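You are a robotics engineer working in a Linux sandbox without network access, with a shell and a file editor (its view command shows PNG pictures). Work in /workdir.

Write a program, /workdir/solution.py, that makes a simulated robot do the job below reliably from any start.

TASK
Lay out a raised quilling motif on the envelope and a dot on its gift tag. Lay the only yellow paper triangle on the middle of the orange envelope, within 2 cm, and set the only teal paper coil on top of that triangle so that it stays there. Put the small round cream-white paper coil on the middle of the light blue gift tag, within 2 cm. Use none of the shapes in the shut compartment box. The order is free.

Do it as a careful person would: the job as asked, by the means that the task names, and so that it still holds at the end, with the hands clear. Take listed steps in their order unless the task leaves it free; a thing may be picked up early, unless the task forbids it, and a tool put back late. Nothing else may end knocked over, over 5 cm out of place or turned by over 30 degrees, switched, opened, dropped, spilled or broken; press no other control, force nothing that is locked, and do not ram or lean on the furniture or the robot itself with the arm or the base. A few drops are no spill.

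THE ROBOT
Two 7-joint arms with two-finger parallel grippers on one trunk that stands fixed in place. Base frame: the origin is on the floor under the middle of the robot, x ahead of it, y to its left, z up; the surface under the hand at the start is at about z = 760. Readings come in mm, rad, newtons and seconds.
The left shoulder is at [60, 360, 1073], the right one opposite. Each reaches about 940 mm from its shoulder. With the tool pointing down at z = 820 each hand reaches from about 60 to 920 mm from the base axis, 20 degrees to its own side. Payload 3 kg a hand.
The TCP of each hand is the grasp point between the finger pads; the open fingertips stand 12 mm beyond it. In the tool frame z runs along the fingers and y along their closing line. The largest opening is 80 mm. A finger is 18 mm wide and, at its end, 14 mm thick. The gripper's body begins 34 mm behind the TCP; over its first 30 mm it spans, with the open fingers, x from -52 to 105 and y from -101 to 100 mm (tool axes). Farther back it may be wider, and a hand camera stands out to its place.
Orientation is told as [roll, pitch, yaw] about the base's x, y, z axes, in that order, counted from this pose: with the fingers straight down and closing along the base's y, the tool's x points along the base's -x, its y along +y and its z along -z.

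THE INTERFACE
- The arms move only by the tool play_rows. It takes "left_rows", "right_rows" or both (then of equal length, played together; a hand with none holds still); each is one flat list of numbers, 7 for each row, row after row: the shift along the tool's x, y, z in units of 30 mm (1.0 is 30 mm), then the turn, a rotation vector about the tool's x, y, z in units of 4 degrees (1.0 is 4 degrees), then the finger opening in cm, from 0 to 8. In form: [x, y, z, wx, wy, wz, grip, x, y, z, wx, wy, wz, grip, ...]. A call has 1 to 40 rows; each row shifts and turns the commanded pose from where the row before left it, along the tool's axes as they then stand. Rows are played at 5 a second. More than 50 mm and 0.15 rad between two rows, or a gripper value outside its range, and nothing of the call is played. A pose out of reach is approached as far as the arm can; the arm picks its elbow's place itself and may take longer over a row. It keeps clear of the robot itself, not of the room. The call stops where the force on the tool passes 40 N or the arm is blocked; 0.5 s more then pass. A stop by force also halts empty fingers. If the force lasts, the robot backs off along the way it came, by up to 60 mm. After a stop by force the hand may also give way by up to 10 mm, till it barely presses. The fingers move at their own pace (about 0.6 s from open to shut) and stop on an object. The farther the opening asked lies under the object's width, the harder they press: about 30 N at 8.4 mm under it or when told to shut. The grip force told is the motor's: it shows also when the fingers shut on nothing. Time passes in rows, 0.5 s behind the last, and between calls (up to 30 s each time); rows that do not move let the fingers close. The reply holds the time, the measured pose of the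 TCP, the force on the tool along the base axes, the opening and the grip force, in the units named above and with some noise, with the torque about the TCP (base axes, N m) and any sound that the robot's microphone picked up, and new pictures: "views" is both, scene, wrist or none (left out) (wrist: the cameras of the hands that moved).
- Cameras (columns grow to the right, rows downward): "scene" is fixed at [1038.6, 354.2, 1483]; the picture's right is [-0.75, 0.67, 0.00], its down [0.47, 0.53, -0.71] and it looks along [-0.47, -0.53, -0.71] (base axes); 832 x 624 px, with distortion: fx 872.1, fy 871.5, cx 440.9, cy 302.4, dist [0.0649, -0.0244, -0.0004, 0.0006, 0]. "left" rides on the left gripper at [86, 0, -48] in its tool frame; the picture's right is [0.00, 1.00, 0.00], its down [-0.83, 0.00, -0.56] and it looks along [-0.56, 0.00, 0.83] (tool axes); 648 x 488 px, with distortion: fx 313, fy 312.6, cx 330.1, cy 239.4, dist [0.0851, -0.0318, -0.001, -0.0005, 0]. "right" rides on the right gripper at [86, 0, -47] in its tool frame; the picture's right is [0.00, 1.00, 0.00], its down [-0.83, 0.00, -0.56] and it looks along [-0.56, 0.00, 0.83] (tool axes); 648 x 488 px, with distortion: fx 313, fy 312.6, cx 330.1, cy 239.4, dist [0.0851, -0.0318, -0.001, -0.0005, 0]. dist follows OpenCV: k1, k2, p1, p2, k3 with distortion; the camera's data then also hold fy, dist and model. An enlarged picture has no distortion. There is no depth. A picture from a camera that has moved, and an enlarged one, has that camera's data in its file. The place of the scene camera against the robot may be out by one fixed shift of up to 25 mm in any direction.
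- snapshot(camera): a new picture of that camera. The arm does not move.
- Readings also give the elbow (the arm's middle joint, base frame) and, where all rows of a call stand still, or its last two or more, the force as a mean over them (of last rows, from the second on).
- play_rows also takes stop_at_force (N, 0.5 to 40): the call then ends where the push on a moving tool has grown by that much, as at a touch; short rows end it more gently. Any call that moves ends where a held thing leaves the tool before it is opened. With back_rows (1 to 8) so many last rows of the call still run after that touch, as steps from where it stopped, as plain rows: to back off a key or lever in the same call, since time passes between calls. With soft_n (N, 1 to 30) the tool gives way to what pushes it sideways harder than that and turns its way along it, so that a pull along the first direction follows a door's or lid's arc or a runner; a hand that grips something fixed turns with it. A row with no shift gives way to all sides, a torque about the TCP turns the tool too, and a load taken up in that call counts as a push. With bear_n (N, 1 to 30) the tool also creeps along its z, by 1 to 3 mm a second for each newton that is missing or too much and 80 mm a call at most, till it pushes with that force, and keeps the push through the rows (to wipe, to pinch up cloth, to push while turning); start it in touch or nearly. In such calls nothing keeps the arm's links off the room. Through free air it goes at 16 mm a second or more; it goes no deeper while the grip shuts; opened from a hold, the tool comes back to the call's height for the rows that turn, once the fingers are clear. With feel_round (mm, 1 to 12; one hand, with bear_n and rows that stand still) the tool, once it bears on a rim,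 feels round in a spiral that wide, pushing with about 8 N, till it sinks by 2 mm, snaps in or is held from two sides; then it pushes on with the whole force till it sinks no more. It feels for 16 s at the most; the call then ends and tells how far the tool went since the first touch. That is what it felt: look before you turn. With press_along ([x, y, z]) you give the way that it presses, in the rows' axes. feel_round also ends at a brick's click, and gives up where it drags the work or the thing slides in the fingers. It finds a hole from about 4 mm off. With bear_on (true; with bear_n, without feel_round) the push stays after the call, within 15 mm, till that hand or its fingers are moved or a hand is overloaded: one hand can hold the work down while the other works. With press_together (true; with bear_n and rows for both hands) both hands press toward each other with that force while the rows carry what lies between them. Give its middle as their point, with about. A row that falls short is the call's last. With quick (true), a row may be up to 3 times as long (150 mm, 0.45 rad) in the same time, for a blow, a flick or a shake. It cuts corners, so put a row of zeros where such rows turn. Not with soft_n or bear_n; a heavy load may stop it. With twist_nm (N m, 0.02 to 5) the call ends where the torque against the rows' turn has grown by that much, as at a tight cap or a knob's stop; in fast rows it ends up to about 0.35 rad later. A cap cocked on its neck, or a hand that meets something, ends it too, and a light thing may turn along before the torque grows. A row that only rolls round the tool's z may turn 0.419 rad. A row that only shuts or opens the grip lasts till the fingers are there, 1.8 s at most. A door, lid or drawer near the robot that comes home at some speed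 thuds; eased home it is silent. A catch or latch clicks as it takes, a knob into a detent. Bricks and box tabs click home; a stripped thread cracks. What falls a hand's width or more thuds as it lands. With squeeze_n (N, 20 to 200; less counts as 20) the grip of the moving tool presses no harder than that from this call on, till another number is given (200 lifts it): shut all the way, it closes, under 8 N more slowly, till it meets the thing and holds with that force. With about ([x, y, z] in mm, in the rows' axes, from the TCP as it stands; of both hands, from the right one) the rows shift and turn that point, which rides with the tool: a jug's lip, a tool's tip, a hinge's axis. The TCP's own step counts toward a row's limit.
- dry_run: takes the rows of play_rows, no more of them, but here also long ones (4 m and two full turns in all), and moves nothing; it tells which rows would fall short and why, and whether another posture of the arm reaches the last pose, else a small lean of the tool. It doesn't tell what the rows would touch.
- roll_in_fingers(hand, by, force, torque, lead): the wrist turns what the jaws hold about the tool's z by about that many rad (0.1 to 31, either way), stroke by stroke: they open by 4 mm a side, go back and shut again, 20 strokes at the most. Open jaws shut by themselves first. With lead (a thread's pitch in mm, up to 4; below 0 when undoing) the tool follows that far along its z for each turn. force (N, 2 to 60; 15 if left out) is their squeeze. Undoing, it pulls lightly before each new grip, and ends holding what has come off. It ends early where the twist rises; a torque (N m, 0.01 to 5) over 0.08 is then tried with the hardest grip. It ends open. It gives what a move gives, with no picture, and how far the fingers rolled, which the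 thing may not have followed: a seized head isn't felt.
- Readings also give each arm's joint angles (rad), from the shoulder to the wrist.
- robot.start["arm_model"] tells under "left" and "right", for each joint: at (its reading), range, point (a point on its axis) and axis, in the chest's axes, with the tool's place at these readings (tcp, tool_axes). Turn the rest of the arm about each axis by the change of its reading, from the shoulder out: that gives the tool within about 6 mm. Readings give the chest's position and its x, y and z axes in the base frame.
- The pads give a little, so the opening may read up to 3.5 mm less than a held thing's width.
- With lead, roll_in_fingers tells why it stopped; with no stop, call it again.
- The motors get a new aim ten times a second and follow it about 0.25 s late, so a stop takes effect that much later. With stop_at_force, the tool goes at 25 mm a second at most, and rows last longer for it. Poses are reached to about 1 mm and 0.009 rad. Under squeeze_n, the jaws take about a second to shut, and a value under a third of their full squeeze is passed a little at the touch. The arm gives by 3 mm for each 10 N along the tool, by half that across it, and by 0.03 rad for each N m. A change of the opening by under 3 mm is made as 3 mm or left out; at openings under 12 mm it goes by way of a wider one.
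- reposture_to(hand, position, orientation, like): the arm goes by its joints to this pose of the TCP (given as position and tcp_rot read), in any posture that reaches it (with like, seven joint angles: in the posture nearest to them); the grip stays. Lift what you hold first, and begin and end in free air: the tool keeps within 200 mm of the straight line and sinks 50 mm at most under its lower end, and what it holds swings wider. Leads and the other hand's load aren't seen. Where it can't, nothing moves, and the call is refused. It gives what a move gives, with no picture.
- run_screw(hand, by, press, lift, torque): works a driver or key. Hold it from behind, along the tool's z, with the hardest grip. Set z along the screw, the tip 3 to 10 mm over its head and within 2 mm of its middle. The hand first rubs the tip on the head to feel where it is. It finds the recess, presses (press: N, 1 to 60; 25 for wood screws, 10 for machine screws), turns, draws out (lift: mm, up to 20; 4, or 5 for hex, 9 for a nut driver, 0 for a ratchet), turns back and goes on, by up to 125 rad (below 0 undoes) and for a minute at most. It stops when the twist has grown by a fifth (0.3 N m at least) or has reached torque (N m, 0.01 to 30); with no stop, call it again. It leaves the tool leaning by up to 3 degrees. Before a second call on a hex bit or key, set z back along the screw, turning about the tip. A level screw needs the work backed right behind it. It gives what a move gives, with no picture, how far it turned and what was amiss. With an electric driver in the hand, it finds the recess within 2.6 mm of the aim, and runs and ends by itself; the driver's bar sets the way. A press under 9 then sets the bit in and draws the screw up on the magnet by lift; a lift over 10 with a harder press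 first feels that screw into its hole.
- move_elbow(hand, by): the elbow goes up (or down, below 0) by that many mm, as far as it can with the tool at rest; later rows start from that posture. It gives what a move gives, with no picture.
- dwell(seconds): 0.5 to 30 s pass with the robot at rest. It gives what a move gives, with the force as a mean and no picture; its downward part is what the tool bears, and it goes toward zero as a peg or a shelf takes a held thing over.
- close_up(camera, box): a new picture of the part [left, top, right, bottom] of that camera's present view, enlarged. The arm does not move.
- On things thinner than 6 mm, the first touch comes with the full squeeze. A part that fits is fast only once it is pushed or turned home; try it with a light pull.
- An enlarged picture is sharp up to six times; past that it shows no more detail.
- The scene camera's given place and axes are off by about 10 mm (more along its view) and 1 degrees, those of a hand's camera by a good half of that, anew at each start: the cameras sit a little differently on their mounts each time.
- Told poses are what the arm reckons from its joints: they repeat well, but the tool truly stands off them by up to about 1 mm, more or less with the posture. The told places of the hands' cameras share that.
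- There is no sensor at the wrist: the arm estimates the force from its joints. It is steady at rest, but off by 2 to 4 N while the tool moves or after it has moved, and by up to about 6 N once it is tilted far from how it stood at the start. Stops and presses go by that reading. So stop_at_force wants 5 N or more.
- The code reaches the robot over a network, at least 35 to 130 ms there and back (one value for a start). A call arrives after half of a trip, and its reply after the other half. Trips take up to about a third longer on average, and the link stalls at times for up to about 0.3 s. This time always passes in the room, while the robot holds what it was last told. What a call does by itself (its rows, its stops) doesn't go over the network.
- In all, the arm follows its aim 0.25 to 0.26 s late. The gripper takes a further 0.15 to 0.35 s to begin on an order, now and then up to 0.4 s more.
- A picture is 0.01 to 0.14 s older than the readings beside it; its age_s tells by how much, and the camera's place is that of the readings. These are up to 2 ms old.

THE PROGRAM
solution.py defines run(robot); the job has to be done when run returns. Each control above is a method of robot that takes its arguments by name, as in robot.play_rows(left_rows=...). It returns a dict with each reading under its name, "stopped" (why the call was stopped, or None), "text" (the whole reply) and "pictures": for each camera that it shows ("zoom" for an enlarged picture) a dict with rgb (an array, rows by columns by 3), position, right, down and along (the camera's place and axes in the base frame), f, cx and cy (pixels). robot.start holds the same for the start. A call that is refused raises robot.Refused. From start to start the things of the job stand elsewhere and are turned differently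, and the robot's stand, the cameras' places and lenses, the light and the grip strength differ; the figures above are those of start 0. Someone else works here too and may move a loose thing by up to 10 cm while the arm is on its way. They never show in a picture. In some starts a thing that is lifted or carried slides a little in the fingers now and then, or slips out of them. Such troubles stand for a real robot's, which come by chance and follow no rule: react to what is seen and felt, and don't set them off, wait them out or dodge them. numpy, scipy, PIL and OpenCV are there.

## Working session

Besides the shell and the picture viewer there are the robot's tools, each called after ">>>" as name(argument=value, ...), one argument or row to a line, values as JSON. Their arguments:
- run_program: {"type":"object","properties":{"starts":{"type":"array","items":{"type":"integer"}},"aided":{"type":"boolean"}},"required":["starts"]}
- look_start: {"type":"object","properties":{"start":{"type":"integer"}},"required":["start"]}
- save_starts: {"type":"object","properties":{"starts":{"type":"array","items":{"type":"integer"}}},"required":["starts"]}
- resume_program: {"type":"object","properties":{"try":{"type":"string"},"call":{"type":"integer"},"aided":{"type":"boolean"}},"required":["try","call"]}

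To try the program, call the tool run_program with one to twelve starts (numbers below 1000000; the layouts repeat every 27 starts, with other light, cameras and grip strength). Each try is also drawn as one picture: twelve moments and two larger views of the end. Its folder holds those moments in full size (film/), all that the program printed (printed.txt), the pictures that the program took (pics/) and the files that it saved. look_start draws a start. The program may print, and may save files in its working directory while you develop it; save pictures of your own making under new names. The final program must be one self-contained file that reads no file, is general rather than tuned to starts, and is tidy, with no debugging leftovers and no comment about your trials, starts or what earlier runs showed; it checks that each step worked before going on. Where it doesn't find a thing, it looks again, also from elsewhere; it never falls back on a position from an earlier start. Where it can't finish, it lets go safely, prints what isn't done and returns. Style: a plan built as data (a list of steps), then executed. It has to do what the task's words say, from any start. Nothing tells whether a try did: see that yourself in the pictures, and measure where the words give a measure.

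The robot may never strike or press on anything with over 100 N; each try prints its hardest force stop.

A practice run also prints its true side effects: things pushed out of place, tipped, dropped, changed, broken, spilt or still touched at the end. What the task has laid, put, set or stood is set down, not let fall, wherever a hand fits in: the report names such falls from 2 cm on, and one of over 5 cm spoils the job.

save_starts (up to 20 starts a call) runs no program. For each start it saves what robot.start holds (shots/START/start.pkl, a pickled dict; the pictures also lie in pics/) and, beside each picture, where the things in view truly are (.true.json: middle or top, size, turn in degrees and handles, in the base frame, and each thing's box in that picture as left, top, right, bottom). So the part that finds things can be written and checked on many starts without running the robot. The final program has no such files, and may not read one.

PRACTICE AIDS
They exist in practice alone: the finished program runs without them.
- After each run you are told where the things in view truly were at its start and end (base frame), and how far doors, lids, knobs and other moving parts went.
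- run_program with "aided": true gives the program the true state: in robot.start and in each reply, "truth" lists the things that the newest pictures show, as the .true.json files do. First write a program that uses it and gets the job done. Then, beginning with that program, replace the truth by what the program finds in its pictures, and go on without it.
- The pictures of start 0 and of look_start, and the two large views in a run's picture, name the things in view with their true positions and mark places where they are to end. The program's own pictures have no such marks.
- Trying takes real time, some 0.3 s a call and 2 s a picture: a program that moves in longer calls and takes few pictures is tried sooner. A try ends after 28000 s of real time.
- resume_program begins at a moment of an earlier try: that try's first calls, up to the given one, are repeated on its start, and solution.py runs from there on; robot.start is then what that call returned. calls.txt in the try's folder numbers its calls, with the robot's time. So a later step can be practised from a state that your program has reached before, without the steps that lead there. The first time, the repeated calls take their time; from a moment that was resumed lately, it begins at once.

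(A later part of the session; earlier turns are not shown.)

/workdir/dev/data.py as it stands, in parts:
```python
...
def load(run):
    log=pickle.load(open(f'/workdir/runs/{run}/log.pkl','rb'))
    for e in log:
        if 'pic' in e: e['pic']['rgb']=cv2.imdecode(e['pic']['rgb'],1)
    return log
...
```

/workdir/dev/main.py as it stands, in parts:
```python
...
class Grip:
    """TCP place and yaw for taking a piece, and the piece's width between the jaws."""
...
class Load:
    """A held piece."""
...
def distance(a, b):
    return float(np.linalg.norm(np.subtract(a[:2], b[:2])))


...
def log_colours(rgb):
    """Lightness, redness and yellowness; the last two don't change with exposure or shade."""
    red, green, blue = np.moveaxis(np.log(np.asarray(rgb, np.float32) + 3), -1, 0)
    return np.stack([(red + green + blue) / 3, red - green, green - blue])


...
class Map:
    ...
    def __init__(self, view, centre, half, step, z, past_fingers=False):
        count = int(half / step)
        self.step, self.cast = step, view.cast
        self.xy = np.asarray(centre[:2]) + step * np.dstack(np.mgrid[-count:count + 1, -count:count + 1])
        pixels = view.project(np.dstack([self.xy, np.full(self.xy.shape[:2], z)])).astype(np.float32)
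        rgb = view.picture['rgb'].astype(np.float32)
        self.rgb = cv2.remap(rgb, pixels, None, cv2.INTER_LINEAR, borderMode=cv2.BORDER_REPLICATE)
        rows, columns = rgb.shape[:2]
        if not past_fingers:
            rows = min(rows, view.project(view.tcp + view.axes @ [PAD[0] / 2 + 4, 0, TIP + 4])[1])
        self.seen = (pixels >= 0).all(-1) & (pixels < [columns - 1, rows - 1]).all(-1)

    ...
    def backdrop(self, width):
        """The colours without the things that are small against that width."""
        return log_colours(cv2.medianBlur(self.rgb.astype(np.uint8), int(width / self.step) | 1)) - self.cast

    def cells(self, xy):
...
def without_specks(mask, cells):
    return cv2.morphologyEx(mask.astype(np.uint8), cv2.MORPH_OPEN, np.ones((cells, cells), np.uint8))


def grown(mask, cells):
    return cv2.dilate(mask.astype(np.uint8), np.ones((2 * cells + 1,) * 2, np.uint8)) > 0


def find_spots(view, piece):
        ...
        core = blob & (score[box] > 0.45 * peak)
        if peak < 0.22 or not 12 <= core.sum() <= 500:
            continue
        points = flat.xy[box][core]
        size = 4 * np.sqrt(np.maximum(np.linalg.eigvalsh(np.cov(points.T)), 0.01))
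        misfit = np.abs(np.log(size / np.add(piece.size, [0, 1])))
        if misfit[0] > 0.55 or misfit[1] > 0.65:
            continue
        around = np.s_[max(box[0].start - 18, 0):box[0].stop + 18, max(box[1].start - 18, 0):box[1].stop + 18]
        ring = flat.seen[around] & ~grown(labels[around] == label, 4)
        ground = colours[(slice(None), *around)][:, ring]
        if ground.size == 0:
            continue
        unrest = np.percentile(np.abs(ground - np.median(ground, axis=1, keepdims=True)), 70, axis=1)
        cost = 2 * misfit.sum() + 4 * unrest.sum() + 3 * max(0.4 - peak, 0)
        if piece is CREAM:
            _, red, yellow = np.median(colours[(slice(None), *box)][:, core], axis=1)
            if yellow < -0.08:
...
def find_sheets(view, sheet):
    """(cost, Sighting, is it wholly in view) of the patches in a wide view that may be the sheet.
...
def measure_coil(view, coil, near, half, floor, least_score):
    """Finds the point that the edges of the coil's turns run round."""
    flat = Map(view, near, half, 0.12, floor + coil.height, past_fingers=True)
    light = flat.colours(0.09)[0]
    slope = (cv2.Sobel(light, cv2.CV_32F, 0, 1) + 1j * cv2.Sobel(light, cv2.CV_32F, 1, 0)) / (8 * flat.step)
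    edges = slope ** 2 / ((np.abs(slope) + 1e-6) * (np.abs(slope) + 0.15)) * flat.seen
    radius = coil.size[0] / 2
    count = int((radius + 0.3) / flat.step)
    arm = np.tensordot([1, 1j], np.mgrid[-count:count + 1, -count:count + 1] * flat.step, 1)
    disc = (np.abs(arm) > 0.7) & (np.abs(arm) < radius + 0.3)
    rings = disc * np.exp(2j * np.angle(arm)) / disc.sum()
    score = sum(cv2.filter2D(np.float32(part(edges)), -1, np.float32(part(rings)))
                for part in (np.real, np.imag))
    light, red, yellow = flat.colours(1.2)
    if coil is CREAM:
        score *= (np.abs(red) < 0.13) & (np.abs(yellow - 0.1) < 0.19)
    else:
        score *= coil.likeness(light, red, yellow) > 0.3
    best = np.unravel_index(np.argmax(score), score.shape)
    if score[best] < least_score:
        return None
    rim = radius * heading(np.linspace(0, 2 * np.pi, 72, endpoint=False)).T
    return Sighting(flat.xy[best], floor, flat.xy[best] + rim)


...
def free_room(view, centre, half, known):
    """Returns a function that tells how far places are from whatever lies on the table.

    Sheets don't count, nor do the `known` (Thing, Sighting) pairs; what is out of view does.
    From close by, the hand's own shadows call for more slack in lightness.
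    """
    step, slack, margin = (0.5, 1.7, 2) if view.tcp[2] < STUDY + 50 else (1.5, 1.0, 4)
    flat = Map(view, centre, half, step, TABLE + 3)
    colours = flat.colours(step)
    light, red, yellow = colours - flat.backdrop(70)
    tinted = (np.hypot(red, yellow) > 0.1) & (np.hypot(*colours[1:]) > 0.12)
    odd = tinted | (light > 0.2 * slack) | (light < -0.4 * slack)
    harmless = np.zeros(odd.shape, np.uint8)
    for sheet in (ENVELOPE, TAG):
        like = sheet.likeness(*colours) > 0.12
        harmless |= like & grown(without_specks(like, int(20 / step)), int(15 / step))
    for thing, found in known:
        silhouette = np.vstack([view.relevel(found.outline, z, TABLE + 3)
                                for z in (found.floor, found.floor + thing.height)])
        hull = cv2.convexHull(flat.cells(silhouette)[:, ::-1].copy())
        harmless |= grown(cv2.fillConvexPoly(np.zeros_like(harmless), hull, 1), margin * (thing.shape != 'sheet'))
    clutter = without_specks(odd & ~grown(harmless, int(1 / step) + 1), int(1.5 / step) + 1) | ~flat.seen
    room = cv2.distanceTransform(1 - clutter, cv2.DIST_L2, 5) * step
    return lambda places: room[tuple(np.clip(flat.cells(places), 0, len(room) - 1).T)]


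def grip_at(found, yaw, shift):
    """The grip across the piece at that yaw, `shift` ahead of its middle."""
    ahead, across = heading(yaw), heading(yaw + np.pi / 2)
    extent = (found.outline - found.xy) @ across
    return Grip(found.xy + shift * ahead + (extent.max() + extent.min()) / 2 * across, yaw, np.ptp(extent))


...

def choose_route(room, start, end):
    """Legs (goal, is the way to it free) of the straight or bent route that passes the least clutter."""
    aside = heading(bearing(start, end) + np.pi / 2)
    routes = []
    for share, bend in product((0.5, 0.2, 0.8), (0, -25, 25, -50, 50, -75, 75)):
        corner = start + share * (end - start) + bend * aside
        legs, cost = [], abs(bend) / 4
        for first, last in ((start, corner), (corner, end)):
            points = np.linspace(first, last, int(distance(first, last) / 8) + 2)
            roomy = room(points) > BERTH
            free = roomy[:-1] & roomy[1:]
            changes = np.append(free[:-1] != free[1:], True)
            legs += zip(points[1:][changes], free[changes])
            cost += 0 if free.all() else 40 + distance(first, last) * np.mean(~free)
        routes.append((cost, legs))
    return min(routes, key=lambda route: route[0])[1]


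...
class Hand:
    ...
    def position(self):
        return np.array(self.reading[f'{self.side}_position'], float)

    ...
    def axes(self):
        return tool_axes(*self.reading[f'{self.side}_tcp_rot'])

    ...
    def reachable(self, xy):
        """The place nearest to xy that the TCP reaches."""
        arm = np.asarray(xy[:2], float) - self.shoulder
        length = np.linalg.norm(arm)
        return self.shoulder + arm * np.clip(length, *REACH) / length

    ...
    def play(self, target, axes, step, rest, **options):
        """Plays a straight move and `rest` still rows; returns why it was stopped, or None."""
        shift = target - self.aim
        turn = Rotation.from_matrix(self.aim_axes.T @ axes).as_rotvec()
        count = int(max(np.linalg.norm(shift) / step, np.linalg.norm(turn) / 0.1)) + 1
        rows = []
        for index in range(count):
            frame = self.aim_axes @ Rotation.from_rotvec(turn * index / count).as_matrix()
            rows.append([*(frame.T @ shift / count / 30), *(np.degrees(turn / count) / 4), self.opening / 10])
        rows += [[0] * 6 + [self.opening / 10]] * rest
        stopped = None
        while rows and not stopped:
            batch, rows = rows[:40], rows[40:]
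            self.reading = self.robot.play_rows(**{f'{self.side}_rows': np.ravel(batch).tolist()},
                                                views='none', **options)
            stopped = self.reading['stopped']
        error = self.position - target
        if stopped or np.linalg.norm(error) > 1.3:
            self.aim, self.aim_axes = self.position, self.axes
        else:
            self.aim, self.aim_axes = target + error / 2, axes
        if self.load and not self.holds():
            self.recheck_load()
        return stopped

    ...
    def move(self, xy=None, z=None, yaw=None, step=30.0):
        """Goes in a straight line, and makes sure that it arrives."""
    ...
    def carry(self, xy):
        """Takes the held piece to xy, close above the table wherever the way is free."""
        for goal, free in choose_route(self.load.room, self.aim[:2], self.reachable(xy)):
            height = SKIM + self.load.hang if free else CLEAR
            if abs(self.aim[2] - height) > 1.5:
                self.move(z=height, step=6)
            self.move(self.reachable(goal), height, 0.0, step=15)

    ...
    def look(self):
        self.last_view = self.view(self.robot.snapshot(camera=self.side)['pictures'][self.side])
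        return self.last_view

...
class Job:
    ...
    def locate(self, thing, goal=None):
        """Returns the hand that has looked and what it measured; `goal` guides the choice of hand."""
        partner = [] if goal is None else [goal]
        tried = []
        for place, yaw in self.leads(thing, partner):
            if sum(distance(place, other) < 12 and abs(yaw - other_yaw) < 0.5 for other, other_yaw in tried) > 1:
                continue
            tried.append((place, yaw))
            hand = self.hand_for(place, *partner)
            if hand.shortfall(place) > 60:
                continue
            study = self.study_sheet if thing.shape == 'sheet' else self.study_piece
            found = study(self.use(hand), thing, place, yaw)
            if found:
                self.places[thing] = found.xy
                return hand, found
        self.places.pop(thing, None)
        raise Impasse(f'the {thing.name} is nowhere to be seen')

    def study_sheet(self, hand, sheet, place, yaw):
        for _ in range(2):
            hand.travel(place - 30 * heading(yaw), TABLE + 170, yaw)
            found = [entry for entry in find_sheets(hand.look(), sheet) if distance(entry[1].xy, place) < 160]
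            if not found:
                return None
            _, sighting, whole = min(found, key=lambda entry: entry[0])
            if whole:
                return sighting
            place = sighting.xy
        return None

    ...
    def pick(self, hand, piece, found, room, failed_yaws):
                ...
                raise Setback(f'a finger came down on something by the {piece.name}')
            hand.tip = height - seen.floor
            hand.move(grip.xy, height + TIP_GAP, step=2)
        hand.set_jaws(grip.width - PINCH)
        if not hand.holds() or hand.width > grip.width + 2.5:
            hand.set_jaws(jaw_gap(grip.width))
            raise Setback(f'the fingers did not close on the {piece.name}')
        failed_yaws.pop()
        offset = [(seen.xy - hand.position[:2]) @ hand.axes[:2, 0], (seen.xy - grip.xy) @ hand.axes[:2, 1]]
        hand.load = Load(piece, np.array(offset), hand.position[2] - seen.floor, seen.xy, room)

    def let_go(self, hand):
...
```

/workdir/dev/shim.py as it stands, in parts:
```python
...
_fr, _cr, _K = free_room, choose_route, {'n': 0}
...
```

```bash
cd /workdir && python3 - <<'EOF'
s=open('/workdir/dev/main.py').read()
def rep(a,b,n=1):
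    global s
    assert s.count(a)==n,(a,s.count(a))
    s=s.replace(a,b)
rep("def choose_route(room, start, end):","def choose_route(room, reachable, start, end):")
rep('''    """Legs (goal, is the way to it free) of the straight or bent route that passes the least clutter."""''',
    '''    """Legs (goal, is the way to it free) of the straight or bent route with the least clutter."""''')
rep("corner = start + share * (end - start) + bend * aside","corner = reachable(start + share * (end - start) + bend * aside)")
rep("choose_route(self.load.room, self.aim[:2], self.reachable(xy))","choose_route(self.load.room, self.reachable, self.aim[:2], self.reachable(xy))")
rep("self.move(self.reachable(goal), height, 0.0, step=15)","self.move(goal, height, 0.0, step=15)")
rep('''        self.xy = np.asarray(centre[:2]) + step * np.dstack(np.mgrid[-count:count + 1, -count:count + 1])
''','''        self.xy = centre[:2] + step * np.dstack(np.mgrid[-count:count + 1, -count:count + 1])
''')
rep('''        return log_colours(cv2.medianBlur(self.rgb.astype(np.uint8), int(width / self.step) | 1)) - self.cast
''','''        rgb = cv2.medianBlur(self.rgb.astype(np.uint8), int(width / self.step) | 1)
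        return log_colours(rgb) - self.cast
''')
rep('''        around = np.s_[max(box[0].start - 18, 0):box[0].stop + 18, max(box[1].start - 18, 0):box[1].stop + 18]
''','''        around = tuple(slice(max(span.start - 18, 0), span.stop + 18) for span in box)
''')
rep('''    slope = (cv2.Sobel(light, cv2.CV_32F, 0, 1) + 1j * cv2.Sobel(light, cv2.CV_32F, 1, 0)) / (8 * flat.step)
''','''    slope = (cv2.Sobel(light, -1, 0, 1) + 1j * cv2.Sobel(light, -1, 1, 0)) / (8 * flat.step)
''')
rep('''        harmless |= grown(cv2.fillConvexPoly(np.zeros_like(harmless), hull, 1), margin * (thing.shape != 'sheet'))
    clutter = without_specks(odd & ~grown(harmless, int(1 / step) + 1), int(1.5 / step) + 1) | ~flat.seen
''','''        covered = cv2.fillConvexPoly(np.zeros_like(harmless), hull, 1)
        harmless |= covered if thing.shape == 'sheet' else grown(covered, margin)
    odd &= ~grown(harmless, int(1 / step) + 1)
    clutter = without_specks(odd, int(1.5 / step) + 1) | ~flat.seen
''')
rep('''    return Grip(found.xy + shift * ahead + (extent.max() + extent.min()) / 2 * across, yaw, np.ptp(extent))
''','''    middle = (extent.max() + extent.min()) / 2
    return Grip(found.xy + shift * ahead + middle * across, yaw, np.ptp(extent))
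''')
rep('''        rows = []
        for index in range(count):
            frame = self.aim_axes @ Rotation.from_rotvec(turn * index / count).as_matrix()
            rows.append([*(frame.T @ shift / count / 30), *(np.degrees(turn / count) / 4), self.opening / 10])
        rows += [[0] * 6 + [self.opening / 10]] * rest
''','''        rows, jaws = [], self.opening / 10
        for index in range(count):
            frame = self.aim_axes @ Rotation.from_rotvec(turn * index / count).as_matrix()
            rows.append([*(frame.T @ shift / count / 30), *(np.degrees(turn / count) / 4), jaws])
        rows += [[0] * 6 + [jaws]] * rest
''')
rep('''            if sum(distance(place, other) < 12 and abs(yaw - other_yaw) < 0.5 for other, other_yaw in tried) > 1:
                continue
''','''            repeats = sum(distance(place, xy) < 12 and abs(yaw - turn) < 0.5 for xy, turn in tried)
            if repeats > 1:
                continue
''')
rep('''            found = [entry for entry in find_sheets(hand.look(), sheet) if distance(entry[1].xy, place) < 160]
''','''            found = [entry for entry in find_sheets(hand.look(), sheet)
                     if distance(entry[1].xy, place) < 160]
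''')
rep('''        offset = [(seen.xy - hand.position[:2]) @ hand.axes[:2, 0], (seen.xy - grip.xy) @ hand.axes[:2, 1]]
        hand.load = Load(piece, np.array(offset), hand.position[2] - seen.floor, seen.xy, room)
''','''        offset = np.array([(seen.xy - hand.position[:2]) @ hand.axes[:2, 0],
                           (seen.xy - grip.xy) @ hand.axes[:2, 1]])
        hand.load = Load(piece, offset, hand.position[2] - seen.floor, seen.xy, room)
''')
open('/workdir/dev/main.py','w').write(s)
s=open('/workdir/dev/shim.py').read()
rep("def choose_route(room, start, end):\n    legs = _cr(room, start, end)","def choose_route(room, reachable, start, end):\n    legs = _cr(room, reachable, start, end)")
open('/workdir/dev/shim.py','w').write(s)
EOF
awk 'length>104 {print FILENAME": "FNR": "length}' dev/main.py; cd dev && python3 - <<'EOF'
import main as M, numpy as np, ast
print(M.log_colours(np.zeros((3,3,3),np.float32)).dtype)
src=open('main.py').read(); t=ast.parse(src)
names={n.id for n in ast.walk(t) if isinstance(n,ast.Name) and isinstance(n.ctx,ast.Load)}|{n.attr for n in ast.walk(t) if isinstance(n,ast.Attribute) and isinstance(n.ctx,ast.Load)}
defs={n.name for n in ast.walk(t) if isinstance(n,(ast.FunctionDef,ast.ClassDef))}|{n.id for n in ast.walk(t) if isinstance(n,ast.Name) and isinstance(n.ctx,ast.Store)}|{n.attr for n in ast.walk(t) if isinstance(n,ast.Attribute) and isinstance(n.ctx,ast.Store)}
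print('unused',defs-names)
EOF
cd .. && cp dev/main.py solution.py && wc -l solution.py
```

```text
dev/main.py: 564: 105
float32
unused {'__init__', 'run', '_'}
938 solution.py
```

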